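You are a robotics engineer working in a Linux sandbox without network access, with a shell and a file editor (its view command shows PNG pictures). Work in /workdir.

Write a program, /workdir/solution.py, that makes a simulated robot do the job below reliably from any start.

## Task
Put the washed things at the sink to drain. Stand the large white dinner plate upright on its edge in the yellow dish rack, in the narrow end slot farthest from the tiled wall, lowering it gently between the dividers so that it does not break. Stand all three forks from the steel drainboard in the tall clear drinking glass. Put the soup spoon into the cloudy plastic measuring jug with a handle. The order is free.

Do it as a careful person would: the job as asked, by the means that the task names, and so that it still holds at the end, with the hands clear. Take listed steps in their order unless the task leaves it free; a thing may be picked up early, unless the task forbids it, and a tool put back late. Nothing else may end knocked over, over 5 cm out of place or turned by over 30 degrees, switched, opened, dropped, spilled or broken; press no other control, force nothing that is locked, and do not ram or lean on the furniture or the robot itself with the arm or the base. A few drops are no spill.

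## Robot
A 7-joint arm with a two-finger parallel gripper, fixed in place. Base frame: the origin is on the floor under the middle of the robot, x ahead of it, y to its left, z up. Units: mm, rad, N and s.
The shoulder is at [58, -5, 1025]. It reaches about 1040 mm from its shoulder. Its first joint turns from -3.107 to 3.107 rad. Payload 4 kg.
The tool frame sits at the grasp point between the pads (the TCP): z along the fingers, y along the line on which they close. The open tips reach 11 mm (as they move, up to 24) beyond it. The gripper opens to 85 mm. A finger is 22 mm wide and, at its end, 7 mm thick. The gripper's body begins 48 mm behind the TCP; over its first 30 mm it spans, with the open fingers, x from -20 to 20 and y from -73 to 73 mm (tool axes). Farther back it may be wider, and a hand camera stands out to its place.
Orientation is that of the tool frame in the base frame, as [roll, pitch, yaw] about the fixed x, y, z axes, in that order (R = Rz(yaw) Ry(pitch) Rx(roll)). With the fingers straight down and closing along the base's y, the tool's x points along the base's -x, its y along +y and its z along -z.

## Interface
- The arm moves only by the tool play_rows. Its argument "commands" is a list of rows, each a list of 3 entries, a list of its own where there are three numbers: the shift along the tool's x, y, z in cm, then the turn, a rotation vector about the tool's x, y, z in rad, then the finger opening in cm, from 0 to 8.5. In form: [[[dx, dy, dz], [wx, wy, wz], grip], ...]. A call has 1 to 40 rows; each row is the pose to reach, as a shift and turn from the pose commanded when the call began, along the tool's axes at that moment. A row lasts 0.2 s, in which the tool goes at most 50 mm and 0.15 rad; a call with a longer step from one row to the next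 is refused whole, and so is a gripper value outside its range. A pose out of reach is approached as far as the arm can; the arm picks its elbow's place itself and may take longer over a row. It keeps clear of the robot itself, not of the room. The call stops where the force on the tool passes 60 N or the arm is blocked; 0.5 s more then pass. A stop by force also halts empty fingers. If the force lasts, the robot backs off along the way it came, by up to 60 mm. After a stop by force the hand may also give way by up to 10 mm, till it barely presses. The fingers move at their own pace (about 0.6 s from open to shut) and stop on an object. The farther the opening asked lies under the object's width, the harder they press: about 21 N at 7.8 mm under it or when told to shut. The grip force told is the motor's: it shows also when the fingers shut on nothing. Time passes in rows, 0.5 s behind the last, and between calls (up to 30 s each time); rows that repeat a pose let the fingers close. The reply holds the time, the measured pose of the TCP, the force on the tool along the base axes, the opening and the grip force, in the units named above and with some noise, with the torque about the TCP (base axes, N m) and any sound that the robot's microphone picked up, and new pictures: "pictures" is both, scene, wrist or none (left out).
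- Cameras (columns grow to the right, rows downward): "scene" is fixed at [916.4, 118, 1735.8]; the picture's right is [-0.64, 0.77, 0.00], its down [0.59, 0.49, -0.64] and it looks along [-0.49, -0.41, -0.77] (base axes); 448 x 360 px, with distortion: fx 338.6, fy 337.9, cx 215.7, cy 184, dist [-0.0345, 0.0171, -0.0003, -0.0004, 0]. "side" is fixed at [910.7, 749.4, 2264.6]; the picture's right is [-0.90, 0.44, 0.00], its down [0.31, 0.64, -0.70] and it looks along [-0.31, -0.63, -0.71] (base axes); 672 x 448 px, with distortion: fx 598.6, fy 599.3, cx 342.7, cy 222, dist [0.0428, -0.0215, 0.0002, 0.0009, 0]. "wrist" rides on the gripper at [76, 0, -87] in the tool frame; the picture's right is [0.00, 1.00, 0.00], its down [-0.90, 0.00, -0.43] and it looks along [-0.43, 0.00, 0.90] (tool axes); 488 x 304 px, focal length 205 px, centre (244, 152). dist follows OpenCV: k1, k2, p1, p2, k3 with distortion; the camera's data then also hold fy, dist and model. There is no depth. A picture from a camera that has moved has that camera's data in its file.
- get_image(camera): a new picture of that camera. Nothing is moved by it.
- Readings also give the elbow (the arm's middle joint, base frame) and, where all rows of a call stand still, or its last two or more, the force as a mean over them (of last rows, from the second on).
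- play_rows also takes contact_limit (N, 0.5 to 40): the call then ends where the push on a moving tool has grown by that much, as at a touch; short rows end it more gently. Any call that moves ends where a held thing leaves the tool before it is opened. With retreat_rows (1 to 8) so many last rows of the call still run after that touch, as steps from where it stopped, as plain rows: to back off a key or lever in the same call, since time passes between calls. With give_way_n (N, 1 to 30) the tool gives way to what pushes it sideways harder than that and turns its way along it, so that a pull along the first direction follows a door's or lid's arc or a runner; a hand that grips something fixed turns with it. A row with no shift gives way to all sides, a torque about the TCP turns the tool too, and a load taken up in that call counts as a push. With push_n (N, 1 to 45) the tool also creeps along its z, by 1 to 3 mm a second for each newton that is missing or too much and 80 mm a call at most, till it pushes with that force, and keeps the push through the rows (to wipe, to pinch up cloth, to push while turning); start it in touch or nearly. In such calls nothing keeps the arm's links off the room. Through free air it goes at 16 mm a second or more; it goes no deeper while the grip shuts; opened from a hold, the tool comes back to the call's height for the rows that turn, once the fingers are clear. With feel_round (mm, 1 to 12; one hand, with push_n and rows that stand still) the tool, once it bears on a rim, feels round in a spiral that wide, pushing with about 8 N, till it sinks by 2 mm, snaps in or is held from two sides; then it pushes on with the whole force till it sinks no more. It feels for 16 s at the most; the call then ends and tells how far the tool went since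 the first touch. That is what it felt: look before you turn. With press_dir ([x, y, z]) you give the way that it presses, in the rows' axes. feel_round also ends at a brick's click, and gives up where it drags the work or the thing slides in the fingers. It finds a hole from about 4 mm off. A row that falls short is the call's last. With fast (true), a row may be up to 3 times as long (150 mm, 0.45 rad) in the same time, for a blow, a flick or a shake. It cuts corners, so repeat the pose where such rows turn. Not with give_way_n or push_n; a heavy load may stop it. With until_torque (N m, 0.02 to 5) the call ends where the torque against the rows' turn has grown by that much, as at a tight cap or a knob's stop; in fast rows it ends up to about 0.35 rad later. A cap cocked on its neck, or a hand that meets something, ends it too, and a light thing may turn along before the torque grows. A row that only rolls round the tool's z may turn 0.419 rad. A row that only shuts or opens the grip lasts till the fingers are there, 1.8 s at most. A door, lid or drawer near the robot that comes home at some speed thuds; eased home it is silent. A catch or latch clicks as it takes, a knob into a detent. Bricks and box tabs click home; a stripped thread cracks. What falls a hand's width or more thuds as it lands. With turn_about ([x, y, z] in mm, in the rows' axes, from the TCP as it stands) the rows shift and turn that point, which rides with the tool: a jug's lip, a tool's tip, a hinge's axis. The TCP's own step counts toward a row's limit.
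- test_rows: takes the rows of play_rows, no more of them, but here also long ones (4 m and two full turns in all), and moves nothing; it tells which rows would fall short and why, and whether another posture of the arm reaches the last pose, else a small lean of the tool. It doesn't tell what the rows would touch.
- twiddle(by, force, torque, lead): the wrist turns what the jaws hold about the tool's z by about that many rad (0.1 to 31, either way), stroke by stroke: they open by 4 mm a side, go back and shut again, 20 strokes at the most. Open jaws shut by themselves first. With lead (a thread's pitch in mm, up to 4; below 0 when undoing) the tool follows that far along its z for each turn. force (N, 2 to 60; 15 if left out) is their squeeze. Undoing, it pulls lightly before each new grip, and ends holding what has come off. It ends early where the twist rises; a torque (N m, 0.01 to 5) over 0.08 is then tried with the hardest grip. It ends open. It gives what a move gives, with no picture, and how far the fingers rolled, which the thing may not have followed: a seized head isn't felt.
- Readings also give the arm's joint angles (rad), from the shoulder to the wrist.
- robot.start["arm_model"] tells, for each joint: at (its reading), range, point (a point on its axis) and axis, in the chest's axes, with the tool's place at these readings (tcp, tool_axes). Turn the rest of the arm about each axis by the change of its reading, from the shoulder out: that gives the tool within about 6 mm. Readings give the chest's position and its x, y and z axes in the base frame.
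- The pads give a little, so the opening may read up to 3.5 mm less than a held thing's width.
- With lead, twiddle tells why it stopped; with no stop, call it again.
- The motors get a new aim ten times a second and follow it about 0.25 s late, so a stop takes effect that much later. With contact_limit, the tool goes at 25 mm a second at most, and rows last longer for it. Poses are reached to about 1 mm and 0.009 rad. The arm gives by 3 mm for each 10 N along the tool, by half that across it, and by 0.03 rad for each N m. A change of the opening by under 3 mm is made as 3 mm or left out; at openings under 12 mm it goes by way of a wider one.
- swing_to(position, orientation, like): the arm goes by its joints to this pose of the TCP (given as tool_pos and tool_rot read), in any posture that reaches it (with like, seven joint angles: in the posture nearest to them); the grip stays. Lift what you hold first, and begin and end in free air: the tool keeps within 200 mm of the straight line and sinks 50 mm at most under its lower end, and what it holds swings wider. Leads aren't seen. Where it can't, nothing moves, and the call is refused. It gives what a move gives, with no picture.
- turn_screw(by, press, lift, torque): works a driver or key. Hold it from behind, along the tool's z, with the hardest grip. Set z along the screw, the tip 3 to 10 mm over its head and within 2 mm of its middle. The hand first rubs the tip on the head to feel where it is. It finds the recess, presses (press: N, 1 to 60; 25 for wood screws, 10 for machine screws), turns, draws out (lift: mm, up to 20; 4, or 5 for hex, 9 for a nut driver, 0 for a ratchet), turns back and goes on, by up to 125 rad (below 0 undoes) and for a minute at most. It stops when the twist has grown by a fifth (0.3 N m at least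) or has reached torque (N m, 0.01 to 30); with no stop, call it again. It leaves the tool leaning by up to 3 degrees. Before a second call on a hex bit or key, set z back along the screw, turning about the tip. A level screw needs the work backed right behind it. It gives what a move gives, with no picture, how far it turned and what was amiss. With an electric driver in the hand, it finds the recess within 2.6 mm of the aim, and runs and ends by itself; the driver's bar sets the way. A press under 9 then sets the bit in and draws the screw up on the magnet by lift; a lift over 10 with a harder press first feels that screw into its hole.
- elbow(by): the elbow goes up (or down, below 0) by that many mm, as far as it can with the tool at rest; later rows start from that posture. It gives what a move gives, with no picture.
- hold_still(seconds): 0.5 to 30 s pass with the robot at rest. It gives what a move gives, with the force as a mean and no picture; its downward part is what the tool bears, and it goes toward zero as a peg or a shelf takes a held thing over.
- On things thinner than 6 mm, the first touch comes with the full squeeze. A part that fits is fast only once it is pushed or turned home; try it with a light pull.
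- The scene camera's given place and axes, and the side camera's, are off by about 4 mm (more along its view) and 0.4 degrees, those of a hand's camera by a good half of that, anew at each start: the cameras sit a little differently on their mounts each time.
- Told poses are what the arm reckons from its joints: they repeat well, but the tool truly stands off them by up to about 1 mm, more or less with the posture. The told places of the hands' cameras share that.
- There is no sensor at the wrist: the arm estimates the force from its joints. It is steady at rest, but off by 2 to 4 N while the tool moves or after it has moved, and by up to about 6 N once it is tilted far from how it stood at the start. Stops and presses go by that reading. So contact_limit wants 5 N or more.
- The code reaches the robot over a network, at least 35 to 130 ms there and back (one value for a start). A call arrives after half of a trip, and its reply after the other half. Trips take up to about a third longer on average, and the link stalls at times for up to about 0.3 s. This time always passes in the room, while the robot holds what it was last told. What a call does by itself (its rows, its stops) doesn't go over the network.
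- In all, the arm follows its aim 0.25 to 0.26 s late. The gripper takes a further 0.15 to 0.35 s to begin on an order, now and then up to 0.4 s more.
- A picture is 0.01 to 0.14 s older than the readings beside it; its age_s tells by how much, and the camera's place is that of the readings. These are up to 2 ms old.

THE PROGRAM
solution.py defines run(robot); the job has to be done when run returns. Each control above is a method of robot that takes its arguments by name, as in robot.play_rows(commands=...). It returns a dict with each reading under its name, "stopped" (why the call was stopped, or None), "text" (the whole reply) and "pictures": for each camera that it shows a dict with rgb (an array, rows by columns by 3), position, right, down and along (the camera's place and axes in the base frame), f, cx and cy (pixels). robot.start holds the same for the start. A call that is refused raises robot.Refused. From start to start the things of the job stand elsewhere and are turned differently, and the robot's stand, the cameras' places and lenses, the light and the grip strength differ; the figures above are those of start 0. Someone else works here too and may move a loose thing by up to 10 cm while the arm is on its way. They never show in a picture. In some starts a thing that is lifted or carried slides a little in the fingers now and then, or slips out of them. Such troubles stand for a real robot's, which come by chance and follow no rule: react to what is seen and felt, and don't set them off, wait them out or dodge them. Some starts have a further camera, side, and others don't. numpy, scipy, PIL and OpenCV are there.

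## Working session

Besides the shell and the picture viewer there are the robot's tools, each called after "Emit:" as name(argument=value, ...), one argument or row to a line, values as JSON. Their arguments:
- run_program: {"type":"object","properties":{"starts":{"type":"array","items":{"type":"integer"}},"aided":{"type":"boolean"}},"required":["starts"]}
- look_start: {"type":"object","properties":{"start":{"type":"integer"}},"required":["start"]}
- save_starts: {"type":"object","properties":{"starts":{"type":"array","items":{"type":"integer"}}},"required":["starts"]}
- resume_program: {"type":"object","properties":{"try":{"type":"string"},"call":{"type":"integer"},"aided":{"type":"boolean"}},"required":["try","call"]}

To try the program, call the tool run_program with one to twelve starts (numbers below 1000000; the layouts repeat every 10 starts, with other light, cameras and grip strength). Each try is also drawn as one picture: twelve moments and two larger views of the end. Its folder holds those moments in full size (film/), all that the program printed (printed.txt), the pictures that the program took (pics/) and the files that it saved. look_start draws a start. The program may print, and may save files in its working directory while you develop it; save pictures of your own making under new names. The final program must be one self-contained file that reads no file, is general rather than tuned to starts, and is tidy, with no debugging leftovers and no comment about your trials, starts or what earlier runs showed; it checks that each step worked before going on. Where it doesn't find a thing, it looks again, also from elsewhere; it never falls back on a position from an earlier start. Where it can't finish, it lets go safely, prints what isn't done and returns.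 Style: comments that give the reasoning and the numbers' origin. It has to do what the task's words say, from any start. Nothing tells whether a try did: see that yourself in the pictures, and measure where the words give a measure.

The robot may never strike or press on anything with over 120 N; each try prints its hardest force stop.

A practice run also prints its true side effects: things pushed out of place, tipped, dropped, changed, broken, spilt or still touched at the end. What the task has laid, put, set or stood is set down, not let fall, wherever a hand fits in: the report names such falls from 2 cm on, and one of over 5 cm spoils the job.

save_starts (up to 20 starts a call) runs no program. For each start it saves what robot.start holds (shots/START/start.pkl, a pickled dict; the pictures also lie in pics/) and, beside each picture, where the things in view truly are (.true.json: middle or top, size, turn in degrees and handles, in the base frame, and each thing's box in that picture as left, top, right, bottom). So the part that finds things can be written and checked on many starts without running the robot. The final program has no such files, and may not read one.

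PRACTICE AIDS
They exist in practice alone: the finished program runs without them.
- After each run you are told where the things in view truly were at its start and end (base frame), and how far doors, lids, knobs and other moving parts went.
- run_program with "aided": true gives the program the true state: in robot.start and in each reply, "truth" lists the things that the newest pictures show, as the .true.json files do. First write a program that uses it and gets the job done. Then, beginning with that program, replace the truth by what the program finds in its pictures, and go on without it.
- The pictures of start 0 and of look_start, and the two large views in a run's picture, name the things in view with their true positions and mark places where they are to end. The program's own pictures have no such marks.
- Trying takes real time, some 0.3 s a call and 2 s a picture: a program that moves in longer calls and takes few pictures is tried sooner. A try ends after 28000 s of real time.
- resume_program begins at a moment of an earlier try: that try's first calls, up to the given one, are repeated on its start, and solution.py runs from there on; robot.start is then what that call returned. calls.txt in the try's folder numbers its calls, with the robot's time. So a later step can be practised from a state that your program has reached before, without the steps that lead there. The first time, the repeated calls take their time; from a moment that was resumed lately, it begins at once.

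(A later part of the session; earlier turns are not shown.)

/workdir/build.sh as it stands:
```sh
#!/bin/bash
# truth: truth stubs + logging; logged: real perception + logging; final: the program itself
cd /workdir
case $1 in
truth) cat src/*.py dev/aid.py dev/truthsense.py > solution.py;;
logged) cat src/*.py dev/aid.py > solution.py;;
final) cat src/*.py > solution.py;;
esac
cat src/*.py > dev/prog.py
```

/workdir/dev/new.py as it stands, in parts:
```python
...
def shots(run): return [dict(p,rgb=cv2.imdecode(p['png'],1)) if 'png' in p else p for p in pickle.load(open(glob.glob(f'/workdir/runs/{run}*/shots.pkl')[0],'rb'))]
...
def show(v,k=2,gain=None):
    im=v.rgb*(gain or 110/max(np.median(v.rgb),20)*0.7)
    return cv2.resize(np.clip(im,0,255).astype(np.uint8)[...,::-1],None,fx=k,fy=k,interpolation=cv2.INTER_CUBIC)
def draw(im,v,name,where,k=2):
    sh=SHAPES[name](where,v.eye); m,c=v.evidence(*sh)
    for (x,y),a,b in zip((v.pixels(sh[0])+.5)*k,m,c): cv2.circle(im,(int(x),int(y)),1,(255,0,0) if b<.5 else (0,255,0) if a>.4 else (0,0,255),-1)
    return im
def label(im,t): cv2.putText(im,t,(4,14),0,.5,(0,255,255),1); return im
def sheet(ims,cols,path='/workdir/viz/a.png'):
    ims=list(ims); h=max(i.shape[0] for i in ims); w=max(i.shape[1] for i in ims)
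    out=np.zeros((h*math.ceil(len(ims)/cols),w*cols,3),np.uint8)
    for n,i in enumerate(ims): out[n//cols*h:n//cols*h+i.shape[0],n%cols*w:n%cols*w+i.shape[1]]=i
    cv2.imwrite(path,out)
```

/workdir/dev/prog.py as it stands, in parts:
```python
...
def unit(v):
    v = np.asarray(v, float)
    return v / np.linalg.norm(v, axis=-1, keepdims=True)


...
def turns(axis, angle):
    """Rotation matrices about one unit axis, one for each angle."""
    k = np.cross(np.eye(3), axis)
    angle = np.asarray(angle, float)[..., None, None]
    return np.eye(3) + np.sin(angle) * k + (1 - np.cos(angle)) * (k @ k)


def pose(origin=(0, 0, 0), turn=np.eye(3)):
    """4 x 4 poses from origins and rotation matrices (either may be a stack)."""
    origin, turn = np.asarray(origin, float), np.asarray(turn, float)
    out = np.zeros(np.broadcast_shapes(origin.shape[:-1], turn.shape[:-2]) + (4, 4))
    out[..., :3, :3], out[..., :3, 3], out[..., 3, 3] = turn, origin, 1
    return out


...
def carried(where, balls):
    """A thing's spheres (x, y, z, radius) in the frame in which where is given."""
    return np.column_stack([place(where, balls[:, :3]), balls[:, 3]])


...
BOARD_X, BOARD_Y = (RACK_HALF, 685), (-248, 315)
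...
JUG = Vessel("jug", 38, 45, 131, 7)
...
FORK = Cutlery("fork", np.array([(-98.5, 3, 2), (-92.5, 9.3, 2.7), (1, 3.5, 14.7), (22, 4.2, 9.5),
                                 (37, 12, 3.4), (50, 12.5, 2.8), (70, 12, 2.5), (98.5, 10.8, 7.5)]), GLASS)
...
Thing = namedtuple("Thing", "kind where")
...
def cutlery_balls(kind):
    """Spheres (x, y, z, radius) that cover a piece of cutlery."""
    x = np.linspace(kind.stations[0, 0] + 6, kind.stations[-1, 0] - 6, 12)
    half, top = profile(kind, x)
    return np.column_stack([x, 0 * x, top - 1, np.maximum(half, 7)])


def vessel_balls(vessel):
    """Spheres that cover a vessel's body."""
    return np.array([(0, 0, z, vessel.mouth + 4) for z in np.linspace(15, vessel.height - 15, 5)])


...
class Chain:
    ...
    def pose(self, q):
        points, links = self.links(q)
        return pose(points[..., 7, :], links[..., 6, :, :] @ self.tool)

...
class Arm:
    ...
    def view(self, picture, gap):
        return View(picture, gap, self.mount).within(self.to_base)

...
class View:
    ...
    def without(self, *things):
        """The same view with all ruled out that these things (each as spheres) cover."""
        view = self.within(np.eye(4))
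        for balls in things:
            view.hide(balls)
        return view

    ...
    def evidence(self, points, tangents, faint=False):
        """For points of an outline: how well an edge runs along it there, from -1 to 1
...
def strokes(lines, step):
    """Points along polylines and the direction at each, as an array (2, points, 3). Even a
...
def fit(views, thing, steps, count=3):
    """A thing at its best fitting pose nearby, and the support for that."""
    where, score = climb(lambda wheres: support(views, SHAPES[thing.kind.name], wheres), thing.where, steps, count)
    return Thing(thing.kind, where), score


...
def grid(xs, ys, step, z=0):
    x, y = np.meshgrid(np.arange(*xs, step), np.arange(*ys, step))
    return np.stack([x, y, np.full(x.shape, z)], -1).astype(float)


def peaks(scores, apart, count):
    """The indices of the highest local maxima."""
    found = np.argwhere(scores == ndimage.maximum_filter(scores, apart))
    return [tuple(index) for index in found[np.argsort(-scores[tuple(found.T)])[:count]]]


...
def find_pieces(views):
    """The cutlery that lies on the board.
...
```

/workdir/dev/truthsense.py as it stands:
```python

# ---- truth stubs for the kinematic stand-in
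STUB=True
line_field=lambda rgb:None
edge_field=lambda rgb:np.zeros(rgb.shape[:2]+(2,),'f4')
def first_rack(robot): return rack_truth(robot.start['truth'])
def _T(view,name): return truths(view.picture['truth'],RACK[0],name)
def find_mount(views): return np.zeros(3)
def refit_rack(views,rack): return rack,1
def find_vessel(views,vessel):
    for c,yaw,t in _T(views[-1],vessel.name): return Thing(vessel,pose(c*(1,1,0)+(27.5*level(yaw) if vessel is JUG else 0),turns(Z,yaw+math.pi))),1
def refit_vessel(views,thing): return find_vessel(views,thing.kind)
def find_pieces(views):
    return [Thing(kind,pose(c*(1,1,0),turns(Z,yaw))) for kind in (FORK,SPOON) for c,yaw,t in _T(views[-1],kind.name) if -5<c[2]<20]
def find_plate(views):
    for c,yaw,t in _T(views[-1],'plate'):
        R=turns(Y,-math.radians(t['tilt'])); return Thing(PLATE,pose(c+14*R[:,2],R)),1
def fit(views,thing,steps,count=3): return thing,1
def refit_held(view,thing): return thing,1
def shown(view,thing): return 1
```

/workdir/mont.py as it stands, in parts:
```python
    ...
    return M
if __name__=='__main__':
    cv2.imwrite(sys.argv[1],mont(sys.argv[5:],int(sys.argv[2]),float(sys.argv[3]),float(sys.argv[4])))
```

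```bash
cd /workdir && cat dev/new.py dev/aid.py dev/sub.py dev/sum.sh dev/res74.py dev/exp2.py; ls runs
```

```text
"""helpers for runs of the perceiving program"""
import sys,pickle,glob; sys.path.insert(0,'/workdir/dev')
import numpy as np,cv2,math
import prog as S
from prog import *
np.set_printoptions(suppress=True,linewidth=200,precision=2)
def shots(run): return [dict(p,rgb=cv2.imdecode(p['png'],1)) if 'png' in p else p for p in pickle.load(open(glob.glob(f'/workdir/runs/{run}*/shots.pkl')[0],'rb'))]
def view(p): return View(p,p['gap'],p.get('mount',np.zeros(3))).within(p['to_base'])
def show(v,k=2,gain=None):
    im=v.rgb*(gain or 110/max(np.median(v.rgb),20)*0.7)
    return cv2.resize(np.clip(im,0,255).astype(np.uint8)[...,::-1],None,fx=k,fy=k,interpolation=cv2.INTER_CUBIC)
def draw(im,v,name,where,k=2):
    sh=SHAPES[name](where,v.eye); m,c=v.evidence(*sh)
    for (x,y),a,b in zip((v.pixels(sh[0])+.5)*k,m,c): cv2.circle(im,(int(x),int(y)),1,(255,0,0) if b<.5 else (0,255,0) if a>.4 else (0,0,255),-1)
    return im
def label(im,t): cv2.putText(im,t,(4,14),0,.5,(0,255,255),1); return im
def sheet(ims,cols,path='/workdir/viz/a.png'):
    ims=list(ims); h=max(i.shape[0] for i in ims); w=max(i.shape[1] for i in ims)
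    out=np.zeros((h*math.ceil(len(ims)/cols),w*cols,3),np.uint8)
    for n,i in enumerate(ims): out[n//cols*h:n//cols*h+i.shape[0],n%cols*w:n%cols*w+i.shape[1]]=i
    cv2.imwrite(path,out)

# ======== development logging (not part of the final program)
import pickle,sys,time,traceback
def rack_truth(T):
    slot=[t for t in T if 'slot' in t['name']][0]
    R=turns(Z,math.radians(slot['yaw'])); c=np.array(slot['top'],float)+155.6*R[:,1]; c[2]=850
    return pose(c,R)
SHOTS=[]; RACK=[None]; JOB=[None]; SEEN={}; LOG=[]; NOW={}; LAST={}
def log(t,loud=False):
    t=f'[{LAST.get("calls",0)} t{LAST.get("time",0):.0f}] {t}'; LOG.append(t)
    if loud: print(t)
def truths(T,rack,name):
    out=[]
    for t in T or ():
        if name in t['name'] and 'centre' in t:
            c=place(inverse(rack),[t['centre']])[0]; yaw=math.radians(t.get('yaw',0))-math.atan2(rack[1,0],rack[0,0])
            out.append((c,yaw,t))
    return out
def versus(thing,where=None):
    """believed minus true middle, from the newest pictures that show it"""
    job=JOB[0]; where=thing.where if where is None else where; n=thing.kind.name.split()[-1]
    mid=place(where,[{'plate':(0,0,-14),'glass':(0,0,75),'jug':(27.5,0,65)}.get(n,(0,0,7.4))])[0]
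    best=None
    for p in SHOTS[-1:-12:-1]:
        for c,yaw,t in truths(p['truth'],job.arm.to_base,n):
            if best is None or np.linalg.norm(mid-c)<np.linalg.norm(best[0])-20: best=(mid-c,yaw,t)
    if best is None: return f'{n} {mid.round()}'
    d=(math.degrees(math.atan2(where[1,0],where[0,0])-best[1])+180)%360-180
    return f'{thing.kind.name} {mid.round()} err {best[0].round(1)}'+(f' {d:.1f}deg' if n in('fork','spoon') and mid[2]<20 else f' tilt {best[2]["tilt"]}')
def logged(robot):
    class L:
        start=robot.start; Refused=robot.Refused; last=robot.start; calls=0
        def __getattr__(s,k):
            f=getattr(robot,k)
            def g(**kw):
                L.calls+=1; LAST['calls']=L.calls
                fr=sys._getframe(1); names=[]
                while fr is not None:
                    if 'self' in fr.f_locals and isinstance(fr.f_locals['self'],Job) and fr.f_code.co_name not in ('work','move','carry','persist','clear_board','__init__','wrapped','look','<listcomp>'): names.append(f'{fr.f_code.co_name}')
                    fr=fr.f_back
                tag='/'.join(names[::-1])
                try: r=f(**kw)
                except robot.Refused as e:
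                    log(f'{tag} REFUSED {str(e)[:40]} {np.round(L.last["joint angles"],2)} {np.round(kw.get("like",0),2)}'); raise
                job=JOB[0]
                if k=='get_image':
                    p=dict(r['pictures'][kw['camera']])
                    p.update(truth=r.get('truth'),cam=kw['camera'],gap=L.last['finger_gap'],call=L.calls,tool_pos=L.last['tool_pos'],tool_rot=L.last['tool_rot'],tag=tag)
                    if job: p.update(to_base=job.arm.to_base,held=job.held and (job.held.kind.name,job.held.where),stowed={v.name:n for v,n in job.stowed.items()},mount=job.arm.mount,
                                     vessels={v.name:w for v,w in job.vessels.items()},pieces=[(x.kind.name,x.where) for x in job.pieces],plate=job.plate)
                    SHOTS.append(p); r['pictures'][kw['camera']]['truth']=r.get('truth')
                    if job and r.get('truth'):
                        tool=inverse(RACK[0])@job.arm.to_base@job.arm.tool
                        for n in ('fork','spoon','glass','jug','plate','rack'):
                            for c,yaw,t in truths(r['truth'],RACK[0],n):
                                if job.held and n in job.held.kind.name and np.linalg.norm(c-place(tool@job.held.where,[(0,0,0)])[0])<30: continue
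                                if not any(np.linalg.norm(c-o)<(2.5 if c[2]<90 or n=='plate' else 15) for o in SEEN.get(n,[])):
                                    SEEN.setdefault(n,[]).append(c); log(f'     TRUE {n} {c.round()} yaw {round((math.degrees(yaw)+180)%360-180)} tilt {t["tilt"]} z {np.array(t["foot_top_z"])-850}')
                elif 'tool_pos' in r:
                    L.last=r; LAST['time']=r['time']
                    if r['stopped'] and 'feel_board' not in tag: log(f'{tag} STOP {r["stopped"][:50]} F {r["contact_force"]} z {r["tool_pos"][2]-850:.1f} gap {r["finger_gap"]}')
                    if 'sound' in r['text'] or 'heard' in r['text']: log(f'{tag} SOUND {[l for l in r["text"].split(chr(10)) if "sound" in l or "heard" in l]}',True)
                return r
            return g
    return L()
def instrument():
    G=globals()
    def scored(name):
        f=G[name]
        def w(*a,**k):
            r=f(*a,**k); caller=sys._getframe(1).f_code.co_name
            if caller in('check_place','stow','take_plate','rack_plate','locate','look_at_rack','check_seat'):
                th=r[0]
                if name=='refit_rack': log(f'  {caller} rack {r[1]:.2f} '+(f'err {(inverse(RACK[0])@JOB[0].arm.to_base@th)[:2,3].round(1)} ' if RACK[0] is not None else '')+f'shift {th[:2,3].round(1)} mount {JOB[0].arm.mount.round(1)}')
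                else: log(f'  {caller} {name if caller=="locate" else ""} {r[1]:.2f} '+versus(th,JOB[0].arm.tool@th.where if name=='refit_held' else None)+(f' slid {np.linalg.norm(place(th.where,[95*X])-place(a[1].where,[95*X])):.0f} gap {JOB[0].arm.gap:.1f}' if name=='refit_held' else ''))
            return r
        G[name]=w
    for n in ('fit','refit_held','refit_vessel','find_vessel','find_plate','refit_rack'): scored(n)
    fp=G['find_pieces']
    def pieces(views):
        r=fp(views)
        for p in r: log(f'  piece {support(views,SHAPES[p.kind.name],p.where) if views[0].edges is not None else 0:.2f} '+versus(p))
        return r
    G['find_pieces']=pieces
    def method(name):
        f=getattr(Job,name)
        def wrapped(job,*a):
            extra=''
            if name in('take','drag'):
                t=a[0].grip.tool; w=a[0].piece.where
                extra=f' {a[0].piece.kind.name} {w[:2,3].round()} {math.degrees(math.atan2(w[1,0],w[0,0])):.0f}deg at x {place(t,[24*Z])[0,0]:.0f} lean {math.degrees(math.acos(-t[2,2])):.0f} roll {math.degrees(math.asin(t[2,1])):.0f} slant {slant(a[0].way):.1f}{(a[0].way[9,:2,3]-a[0].way[7,:2,3]).round() if name=="drag" else ""} cost {a[0].cost:.1f}'
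            log(name.upper()+extra)
            try: return f(job,*a)
            except Trouble as e: log(f'!! {name}: {e}'); raise
            finally:
                if name=='take_plate' and job.held: log(f'  azimuth {math.degrees(math.atan2(-job.way[2,1,2],-job.way[2,0,2]))%360:.0f} gap {job.arm.gap}')
                if name=='take': log(f'  board {job.board:.1f} gap {job.arm.gap:.1f}')
        setattr(Job,name,wrapped)
    lk=Job.look
    def look(job):
        before=set(job.astray); v=lk(job)
        if job.astray-before: log(f'!! ASTRAY {[x.name for x in job.astray]}')
        return v
    Job.look=look
    for n in ('survey','take','drag','lay_down','stow','take_plate','lower_plate'): method(n)
def run(robot):
    np.set_printoptions(suppress=True,linewidth=200)
    instrument(); robot=logged(robot)
    if robot.start.get('truth'): RACK[0]=rack_truth(robot.start['truth'])
    t0=time.process_time()
    try:
        JOB[0]=Job(robot); JOB[0].work()
    except Exception: log(traceback.format_exc(),True)
    finally:
        log(f'END pictures {len(SHOTS)} cpu {time.process_time()-t0:.0f}',True)
        pickle.dump([dict(p,rgb=None,png=cv2.imencode('.png',p['rgb'],[16,1])[1]) for p in SHOTS[:130]],open('shots.pkl','wb')); open('log.txt','w').write('\n'.join(LOG)+'\n')
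def sub(f,a,b):
    f='/workdir/src/'+f; s=open(f).read(); assert s.count(a)==1,(f,a,s.count(a)); open(f,'w').write(s.replace(a,b))
# compact summary of logged runs
cd /workdir
for d in runs/$1*; do echo "== $d $(tail -1 $d/log.txt)"; grep -E "!!|STOP|REFUS|SOUND|DRAG|rack_plate|Error" $d/log.txt | cut -c1-${2:-130}; done

# ---- resume of 016_start74 at call 81: one fork is in the glass, one lies on its side
def run(robot):
    np.set_printoptions(suppress=True,linewidth=200)
    print(sorted(robot.start))
    old=pickle.load(open('/workdir/shots/4/start.pkl','rb')); r=robot.get_image(camera='scene')
    start={**old,**robot.start,'pictures':r['pictures'],'truth':old.get('truth') or r['truth']}
    instrument(); robot=logged(robot); type(robot).start=start; RACK[0]=rack_truth(start['truth'])
    try:
        job=JOB[0]=Job(robot); job.stowed[GLASS]=1; job.leaning[GLASS]=0.5; job.vessels[GLASS]=pose((316,-69,0)); job.mark(); resumed(job)
    except Exception: log(traceback.format_exc(),True)
    finally:
        log(f'END pictures {len(SHOTS)}',True)
        pickle.dump([dict(p,rgb=None,png=cv2.imencode('.png',p['rgb'],[16,1])[1]) for p in SHOTS[:130]],open('shots.pkl','wb')); open('log.txt','w').write('\n'.join(LOG)+'\n')

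# ---- experiment: drop pieces rolled, so that they land any way up
def true_pieces(job):
    """upright ones as Things, from the newest picture"""
    return [(Thing(kind,pose(c*(1,1,0),turns(Z,yaw))),t['tilt']) for kind in (FORK,SPOON) for c,yaw,t in truths(SHOTS[-1]['truth'],job.arm.to_base,kind.name) ]
def scatter(job,drops,across=False):
    arm=job.arm; job.look_at_rack(); job.survey(); odd=[]
    for n in range(drops):
        picks=[k for p in job.pieces if not any(p is o for o in odd) for k in job.picks(p,[g for g in shifting_grips(p.kind) if g.cost<0.8])]
        if not picks: break
        try:
            job.take(job.choose(picks)); kind=job.held.kind
            x,y,h,r,z=job.random.uniform((330,-150,0,-1,40),(580,130,2*math.pi,1,230),(20000,5)).T
            flat=pose(np.column_stack([x,y,0*x]),turns(Z,h)); room=job.planner.hand_room(flat,cutlery_balls(kind),('counter',))
            roll=np.sign(r)*np.radians(70+40*abs(r))*(0 if across and n==drops-1 else 1)
            if across and n==drops-1:
                ids=tuple(id(p) for p in job.pieces); clear=job.planner.hand_room(flat,cutlery_balls(kind),('counter',)+ids)
                room=np.where((job.planner.hand_room(flat,cutlery_balls(kind)[3:9],('counter',))<-10)&(clear>25),50,0)
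            low=pose(z[:,None]*Z)@flat@pose(turn=turns(X,roll))@inverse(job.held.where); ways=np.stack([pose((240-z)[:,None]*Z)@low,low],1)
            ok=np.nonzero((room>35)&(job.planner.hand_room(low,hand_balls(40))>15))[0][:1500]
            if not job.carry(ways[ok],z[ok]/50-3*abs(r[ok])): raise Trouble(f'no drop {len(ok)} {len(job.planner.postures(ways[ok],arm.balls)[0])}')
            job.move(job.way[1]); at=job.way[1]@job.held.where; arm.grip(40); job.hold(None); job.move(job.way[1]@pose(-30*Z),job.way[0]); job.peer(at[:3,3]*(1,1,0))
            p,tilt=min(true_pieces(job),key=lambda q:np.linalg.norm(q[0].where[:2,3]-at[:2,3])+1000*(q[0].kind is not kind))
            log(f'DROP {kind.name} from {at[:3,3].round()} roll {math.degrees(math.acos(at[2,2])):.0f} -> {p.where[:2,3].round()} tilt {tilt}',True)
            job.pieces.append(p); job.mark()
            if tilt>3: odd.append(p)
        except Trouble as e:
            log(f'drop trouble {e}',True); job.withdraw()
            if job.held: job.lay_down()
            job.survey(); odd=[]
    job.pieces=[]
def work(job):
    scatter(job,7); job.survey()
Job.work=work
002_start0
003_start1
004_start0
005_start0
006_start5
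007_start5
008_start20
008_start21
008_start22
008_start23
008_start24
008_start25
009_start23
010_start26
010_start27
010_start28
010_start29
010_start30
010_start32
010_start35
011_start40
011_start45
011_start49
012_start40
013_start51
013_start52
013_start53
013_start54
013_start59
014_start65
014_start66
014_start67
014_start68
014_start69
015_start0
016_start70
016_start72
016_start74
016_start75
016_start79
017_start6
017_start7
018_start74
```

```bash
cd /workdir && cat runs/018_start74/log.txt | cut -c1-170 | head -60; echo; cat runs/017_start7/log.txt | cut -c1-150 | tail -70
```

```text
[5 t201]      TRUE fork [326. -63. 104.] yaw -151 tilt 78 z [  7. 202.]
[5 t201]      TRUE fork [421.  23.   7.] yaw -103 tilt 0 z [ 0. 15.]
[5 t201]      TRUE fork [ 473. -180.    7.] yaw 6 tilt 131 z [-10.  24.]
[5 t201]      TRUE spoon [ 351. -223.    7.] yaw 176 tilt 2 z [-1. 16.]
[5 t201]      TRUE glass [316. -69.  75.] yaw -38 tilt 0 z [  0. 150.]
[5 t201]      TRUE jug [317. 212.  65.] yaw -10 tilt 0 z [  0. 130.]
[5 t201]      TRUE plate [108. -28.  95.] yaw 0 tilt 2 z [ 76. 114.]
[5 t201]      TRUE rack [-1.  1. 50.] yaw 0 tilt 0 z [  0. 100.]
[10 t213]   look_at_rack rack 0.43 err [-2.7  1.9] shift [-0.3 -8. ] mount [0.8 0.5 1.9]
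[10 t213]   look_at_rack  0.80 plate [110. -37.  96.] err [-0.6  0.3  1. ] tilt 2
[10 t213] SURVEY
[35 t267]   locate refit_vessel 0.51 jug [319. 210.  65.] err [-2.4  2.2  0. ] tilt 0
[35 t267]   piece 0.67 fork [423.  18.   7.] err [-0.8  0.3  0.4] 0.7deg
[35 t267]   piece 0.79 spoon [ 352. -227.    7.] err [0.1 0.6 0.4] -0.2deg
[37 t278]   locate refit_vessel 0.53 glass [318. -73.  75.] err [0.1 0.6 0. ] tilt 0
[55 t317]   locate refit_vessel 0.39 jug [319. 209.  65.] err [-2.8  1.8  0. ] tilt 0
[55 t317]   piece 0.68 fork [422.  18.   7.] err [-1.1 -0.1  0.4] 0.5deg
[55 t317]   piece 0.79 spoon [ 353. -227.    7.] err [0.4 0.7 0.4] -0.4deg
[58 t334]   locate refit_vessel 0.45 glass [320. -71.  75.] err [1.6 1.9 0. ] tilt 0
[71 t361]   locate refit_vessel 0.46 jug [318. 209.  65.] err [-3.1  1.9  0. ] tilt 0
[71 t361]   piece 0.69 fork [422.  18.   7.] err [-1.1 -0.1  0.4] 0.5deg
[71 t361]   piece 0.80 spoon [ 352. -227.    7.] err [0.1 0.7 0.4] -0.2deg
[74 t381]   locate refit_vessel 0.54 glass [320. -72.  75.] err [1.6 1.3 0. ] tilt 0
[82 t394] END pictures 27

[74 t181]      TRUE spoon [559. -18.   7.] yaw 27 tilt 0 z [ 0. 15.]
[95 t225]   locate refit_vessel 0.54 jug [345. 169.  65.] err [-2.5 -1.2  0. ] tilt 0
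[95 t225]   piece 0.81 spoon [562. -22.   7.] err [1.4 0.5 0.4] 0.1deg
[95 t225]   piece 0.66 fork [ 480. -132.    7.] err [1.8 0.6 0.4] 0.4deg
[95 t225]   piece 0.61 upturned fork [435.   8.   7.] err [ 0.1 -0.9  0.4] -0.0deg
[95 t225]   piece 0.58 fork [539.  79.   7.] err [ 0.9 -0.1  0.4] -0.1deg
[98 t240]   locate refit_vessel 0.34 glass [ 329. -107.   75.] err [5.5 3.4 0. ] tilt 0
[98 t240]   locate find_vessel 0.34 glass [ 329. -107.   75.] err [5.8 3.3 0. ] tilt 0
[100 t243]   locate refit_vessel 0.35 glass [ 325. -109.   75.] err [1.6 1.8 0. ] tilt 0
[100 t243] TAKE fork [ 480. -132.] 0deg at x -3 lean 0 roll 0 slant 0.0 cost 0.2
[105 t256]   check_place  0.65 fork [ 480. -132.    7.] err [2.  0.4 0.4] 0.1deg
[109 t262]   check_place  0.65 fork [ 480. -133.    7.] err [2.2 0.1 0.4] 0.1deg
[111 t268]   board -0.1 gap 11.2
[123 t301]      TRUE fork [ 520. -108.    7.] yaw -25 tilt 177 z [-6. 20.]
[123 t301] DROP fork from [ 541. -139.  109.] roll 98 -> [ 521. -112.] tilt 177
[123 t301] TAKE spoon [562. -22.] 27deg at x -3 lean 0 roll 0 slant 0.0 cost 1.0
[130 t319]   check_place  0.72 spoon [562. -23.   7.] err [ 1.3 -0.6  0.4] 0.0deg
[134 t325]   check_place  0.72 spoon [562. -23.   7.] err [ 1.4 -0.8  0.4] -0.0deg
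[136 t330]   board -0.2 gap 11.2
[136 t330] drop trouble no drop 0 0
[136 t330] LAY_DOWN
[143 t356] SURVEY
[146 t360]      TRUE spoon [576.  18.   7.] yaw 67 tilt 0 z [ 0. 15.]
[166 t397]   locate refit_vessel 0.40 jug [345. 170.  65.] err [-2.  -0.5  0. ] tilt 0
[166 t397]   piece 0.68 upturned fork [ 523. -113.    7.] err [ 1.7 -0.5  0.4] 0.5deg
[166 t397]   piece 0.76 spoon [579.  14.   7.] err [ 1.6 -0.3  0.4] 0.0deg
[166 t397]   piece 0.60 fork [539.  78.   7.] err [ 1.  -1.1  0.4] -0.5deg
[166 t397]   piece 0.60 upturned fork [434.   8.   7.] err [-0.3 -1.3  0.4] -0.2deg
[168 t408]   locate refit_vessel 0.43 glass [ 326. -110.   75.] err [2.7 0.9 0. ] tilt 0
[168 t408] TAKE upturned fork [ 523. -113.] -25deg at x -3 lean 0 roll 0 slant 0.0 cost 1.0
[175 t426]   check_place  0.62 upturned fork [ 521. -112.    7.] err [ 0.  -0.2  0.4] 0.7deg
[179 t431]   check_place  0.55 upturned fork [ 522. -113.    7.] err [ 1.2 -0.8  0.4] 0.7deg
[181 t437]   board -0.3 gap 11.2
[191 t466]      TRUE fork [ 513. -177.    7.] yaw 149 tilt 0 z [ 0. 15.]
[191 t466] DROP upturned fork from [ 535. -124.   89.] roll 88 -> [ 514. -181.] tilt 0
[191 t466] TAKE fork [ 514. -181.] 149deg at x -3 lean 0 roll 0 slant 0.0 cost 0.3
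[197 t481]   check_place  0.65 fork [ 516. -180.    7.] err [1.5 0.5 0.4] 0.1deg
[201 t486]   check_place  0.64 fork [ 516. -180.    7.] err [1.2 0.5 0.4] 0.1deg
[203 t492]   board -0.1 gap 11.2
[212 t518]      TRUE fork [ 512. -108.    7.] yaw -162 tilt 0 z [ 0. 15.]
[212 t518] DROP fork from [ 511. -147.   72.] roll 73 -> [ 513. -112.] tilt 0
[212 t518] TAKE fork [ 513. -112.] -162deg at x -3 lean 0 roll 0 slant 0.0 cost 1.0
[220 t540]   check_place  0.68 fork [ 513. -112.    7.] err [ 0.1 -0.2  0.4] 0.1deg
[224 t546]   check_place  0.65 fork [ 513. -112.    7.] err [ 0.1 -0.2  0.4] 0.3deg
[226 t552]   board 0.0 gap 11.2
[229 t563]  REFUSED it found no way there; nothing moved [-2.14  0.44 -0.47  2.05 -1.35  1.37 -1.56] [-2.34  0.74 -0.4   2.24 -1.57  1.45 -1.77]
[230 t563]  REFUSED it found no way there; nothing moved [-2.14  0.44 -0.47  2.05 -1.35  1.37 -1.56] [-2.05  0.69  0.    2.25 -1.62  1.71 -1.78]
[231 t563]  REFUSED it found no way there; nothing moved [-2.14  0.44 -0.47  2.05 -1.35  1.37 -1.56] [-2.6   0.88 -0.8   2.23 -1.51  1.13 -1.77]
[242 t588]      TRUE fork [484. -41.   7.] yaw -114 tilt 177 z [-6. 20.]
[242 t588] DROP fork from [ 491. -140.  127.] roll 93 -> [485. -45.] tilt 177
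[242 t588] SURVEY
[267 t635]   locate refit_vessel 0.54 jug [346. 171.  65.] err [-1.1  0.1  0. ] tilt 0
[267 t635]   piece 0.66 upturned fork [435.   9.   7.] err [ 0.5 -0.4  0.4] 0.1deg
[267 t635]   piece 0.78 spoon [580.  15.   7.] err [ 1.6 -0.   0.4] -0.4deg
[267 t635]   piece 0.59 upturned fork [486. -46.   7.] err [ 0.6 -0.9  0.4] -0.2deg
[270 t646]   locate refit_vessel 0.46 glass [ 323. -112.   75.] err [-0.5 -0.9  0. ] tilt 0
[277 t657] !! ASTRAY ['jug']
[281 t666]   locate refit_vessel 0.45 jug [347. 171.  65.] err [-0.   0.4  0. ] tilt 0
[281 t666]   piece 0.79 spoon [579.  15.   7.] err [1.5 0.1 0.4] -0.4deg
[281 t666]   piece 0.65 upturned fork [435.   8.   7.] err [ 0.3 -0.6  0.4] 0.1deg
[281 t666]   piece 0.59 upturned fork [486. -46.   7.] err [ 0.4 -0.8  0.4] -0.2deg
[283 t680]   locate refit_vessel 0.47 glass [ 325. -109.   75.] err [1.5 1.9 0. ] tilt 0
[296 t709]   locate refit_vessel 0.32 jug [348. 168.  65.] err [ 0.7 -2.9  0. ] tilt 0
[296 t709]   locate find_vessel 0.32 jug [348. 168.  65.] err [ 0.7 -2.9  0. ] tilt 0
[298 t713]   locate refit_vessel 0.43 jug [347. 170.  65.] err [-0.5 -0.8  0. ] tilt 0
[298 t713]   piece 0.79 spoon [579.  15.   7.] err [1.2 0.1 0.4] -0.4deg
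[298 t713]   piece 0.63 upturned fork [435.   9.   7.] err [ 0.3 -0.3  0.4] 0.1deg
[298 t713]   piece 0.59 upturned fork [485. -46.   7.] err [ 0.3 -0.7  0.4] -0.1deg
[300 t730]   locate refit_vessel 0.38 glass [ 323. -109.   75.] err [-0.5  2.   0. ] tilt 0
[300 t730] END pictures 84 cpu 190
```

```bash
cd /workdir && ./build.sh logged && cat > t.py <<'E'
from dev.new import *
P=shots('017_start7')
print([(i,p['call'],p['tag']) for i,p in enumerate(P) if p['call']>242])
idx=[i for i,p in enumerate(P) if p['call']>242 and p['tag']=='work/survey/peer' or (p['call']>242 and p['tag'].endswith('survey/peer'))]
print(idx)
V=[view(P[i]) for i in idx[:8]]
w=pose((539,78,0),turns(Z,0))
for p in P:
    for n,x in p.get('pieces',[]):
        if abs(x[0,3]-539)<5 and abs(x[1,3]-78)<5: w=x
print(w)
ims=[]
for v in V:
    th,s=fit([v],Thing(FORK,w),(2,1,0,0,0,0.01),7)
    ims.append(label(draw(show(v,1.5),v,'fork',w,1.5),f'{s:.2f}'))
print(fit(V,Thing(FORK,w),(2,1,0,0,0,0.01),7))
sheet(ims,2)
E
python3 t.py
```

```text
[(61, 245, 'survey/peer'), (62, 247, 'survey/peer'), (63, 249, 'survey/peer'), (64, 251, 'survey/peer'), (65, 254, 'survey/peer'), (66, 258, 'survey/peer'), (67, 262, 'survey/peer'), (68, 265, 'survey/peer'), (69, 267, 'survey/locate/peer'), (70, 270, 'survey/locate/peer'), (71, 273, 'survey/peer'), (72, 275, 'survey/peer'), (73, 277, 'survey/peer'), (74, 279, 'survey/peer'), (75, 281, 'survey/locate/peer'), (76, 283, 'survey/locate/peer'), (77, 287, 'survey/peer'), (78, 290, 'survey/peer'), (79, 292, 'survey/peer'), (80, 294, 'survey/peer'), (81, 296, 'survey/locate/peer'), (82, 298, 'survey/locate/peer'), (83, 300, 'survey/locate/peer')]
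[61, 62, 63, 64, 65, 66, 67, 68, 71, 72, 73, 74, 77, 78, 79, 80]
[[  0.37  -0.93   0.   538.93]
 [  0.93   0.37   0.    78.15]
 [  0.     0.     1.     0.  ]
 [  0.     0.     0.     1.  ]]
(Thing(kind=Cutlery(name='fork', stations=array([[-98.5,   3. ,   2. ],
       [-92.5,   9.3,   2.7],
       [  1. ,   3.5,  14.7],
       [ 22. ,   4.2,   9.5],
       [ 37. ,  12. ,   3.4],
       [ 50. ,  12.5,   2.8],
       [ 70. ,  12. ,   2.5],
       [ 98.5,  10.8,   7.5]]), vessel=Vessel(name='glass', foot=23, mouth=30, height=150, floor=11)), where=array([[  0.37,  -0.93,   0.  , 539.2 ],
       [  0.93,   0.37,   0.  ,  78.57],
       [  0.  ,   0.  ,   1.  ,   0.  ],
       [  0.  ,   0.  ,   0.  ,   1.  ]])), np.float64(0.5120652605715794))
```

View /workdir/viz/a.png

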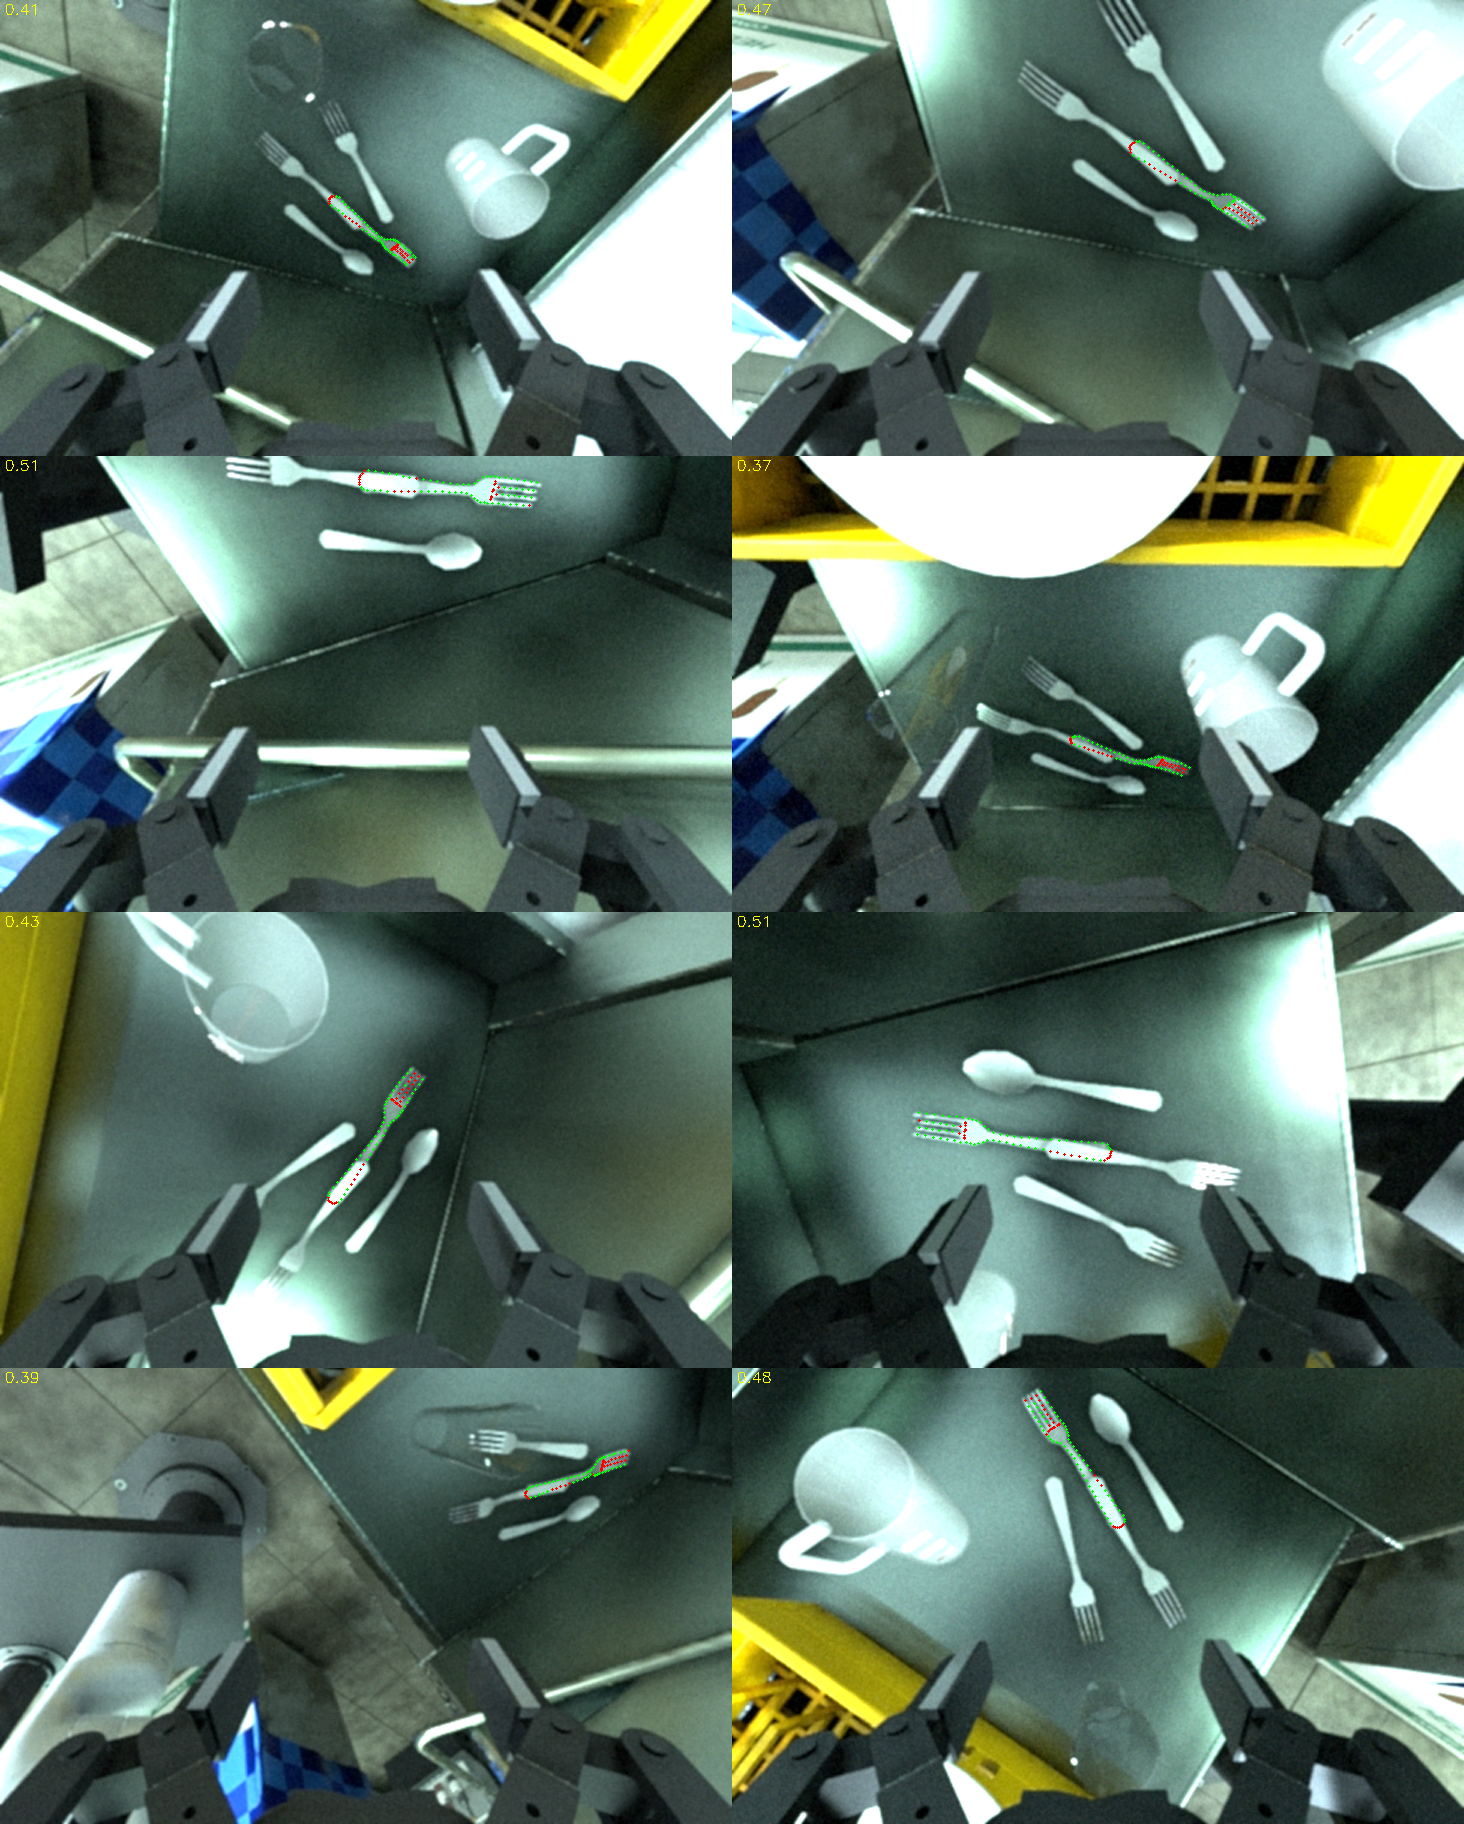

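```bash
cd /workdir
cat > t.py <<'E'
from dev.new import *
import time
P=shots('018')
print([(i,p['call'],p['tag']) for i,p in enumerate(P)])
idx=[i for i,p in enumerate(P) if p['tag'].endswith('survey/peer')]
V=[view(P[i]) for i in idx]
def handles(views,n=20):
    plan = grid(BOARD_X, (BOARD_Y[0] - 20, BOARD_Y[1]), 2, 7)
    seen = 0.5 + sum(view.evidence(plan, X)[1] for view in views)
    pooled = [(sum(view.evidence(plan, way)[0] for view in views) / seen).astype(np.float32)
              for way in (X, unit(X + Y))]
    points, tangents = strokes([[(-52, side * 9.3, 0), (45, side * 3.5, 0)] for side in (-1, 1)]
                               + [[(-52, -9.3, 0), (-58, 0, 0), (-52, 9.3, 0)]], 2)
    headings = np.radians(np.arange(0, 360, 4))
    scores = np.zeros((len(headings),) + seen.shape, np.float32)
    for score, heading in zip(scores, headings):
        x, y = (30 + np.round(points @ turns(Z, heading).T / 2).astype(int)).T[:2]
        doubled = 2 * (heading + np.arctan2(tangents[:, 1], tangents[:, 0]))
        for field, weights in zip(pooled, (np.cos(doubled), np.sin(doubled))):
            kernel = np.zeros((61, 61), np.float32)
            np.add.at(kernel, (y, x), weights)
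            score += cv2.filter2D(field, -1, kernel, borderType=cv2.BORDER_CONSTANT)
    return [(pose(plan[row, column] * (1, 1, 0), turns(Z, headings[k])) @ pose(40 * X),scores[k,row,column]) for k, row, column in peaks(scores, (15, 9, 9), n)]
if __name__=='__main__':
  for sub in (V[:8],V[8:],V):
    found=find_pieces(sub); W=[v.without(*[carried(p.where,cutlery_balls(p.kind)) for p in found],carried(P[-1]['vessels']['jug'],vessel_balls(JUG))) for v in sub]
    print([(w[:2,3].round().tolist(),round(math.degrees(math.atan2(w[1,0],w[0,0]))),round(float(s))) for w,s in handles(W,10)])
  sheet([show(view(p),1.5) for p in P[-3:]]+[show(v,1.5) for v in V[:3]],2)
E
python3 t.py
```

```text
[(0, 5, 'look_at_rack/peer'), (1, 10, 'look_at_rack/peer'), (2, 14, 'survey/peer'), (3, 16, 'survey/peer'), (4, 19, 'survey/peer'), (5, 21, 'survey/peer'), (6, 25, 'survey/peer'), (7, 28, 'survey/peer'), (8, 31, 'survey/peer'), (9, 33, 'survey/peer'), (10, 35, 'survey/locate/peer'), (11, 37, 'survey/locate/peer'), (12, 44, 'survey/peer'), (13, 47, 'survey/peer'), (14, 49, 'survey/peer'), (15, 52, 'survey/peer'), (16, 55, 'survey/locate/peer'), (17, 58, 'survey/locate/peer'), (18, 61, 'survey/peer'), (19, 64, 'survey/peer'), (20, 66, 'survey/peer'), (21, 68, 'survey/peer'), (22, 71, 'survey/locate/peer'), (23, 74, 'survey/locate/peer'), (24, 77, 'peer'), (25, 79, 'peer'), (26, 82, 'peer')]
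[([471.0, -182.0], 12, 54), ([384.0, -198.0], -172, 49), ([434.0, -186.0], 180, 46), ([233.0, 220.0], 96, 43), ([577.0, -247.0], -4, 43), ([563.0, -247.0], -4, 43), ([233.0, 192.0], 96, 43), ([233.0, 208.0], 96, 43), ([233.0, -208.0], -96, 43), ([591.0, -247.0], -4, 43)]
[([236.0, 164.0], 92, 48), ([236.0, 140.0], 92, 47), ([236.0, 78.0], -92, 47), ([236.0, 184.0], 92, 47), ([236.0, 216.0], 92, 46), ([386.0, -198.0], -172, 46), ([236.0, 102.0], -92, 46), ([236.0, 206.0], 92, 46), ([469.0, -182.0], 12, 46), ([473.0, -172.0], 8, 46)]
[([469.0, -182.0], 12, 53), ([384.0, -198.0], -172, 50), ([233.0, 208.0], 96, 46), ([236.0, 192.0], 92, 46), ([236.0, 164.0], 92, 45), ([434.0, -186.0], 180, 45), ([236.0, 82.0], 92, 45), ([236.0, 106.0], -92, 45), ([236.0, 78.0], -92, 45), ([236.0, 64.0], 92, 44)]
```

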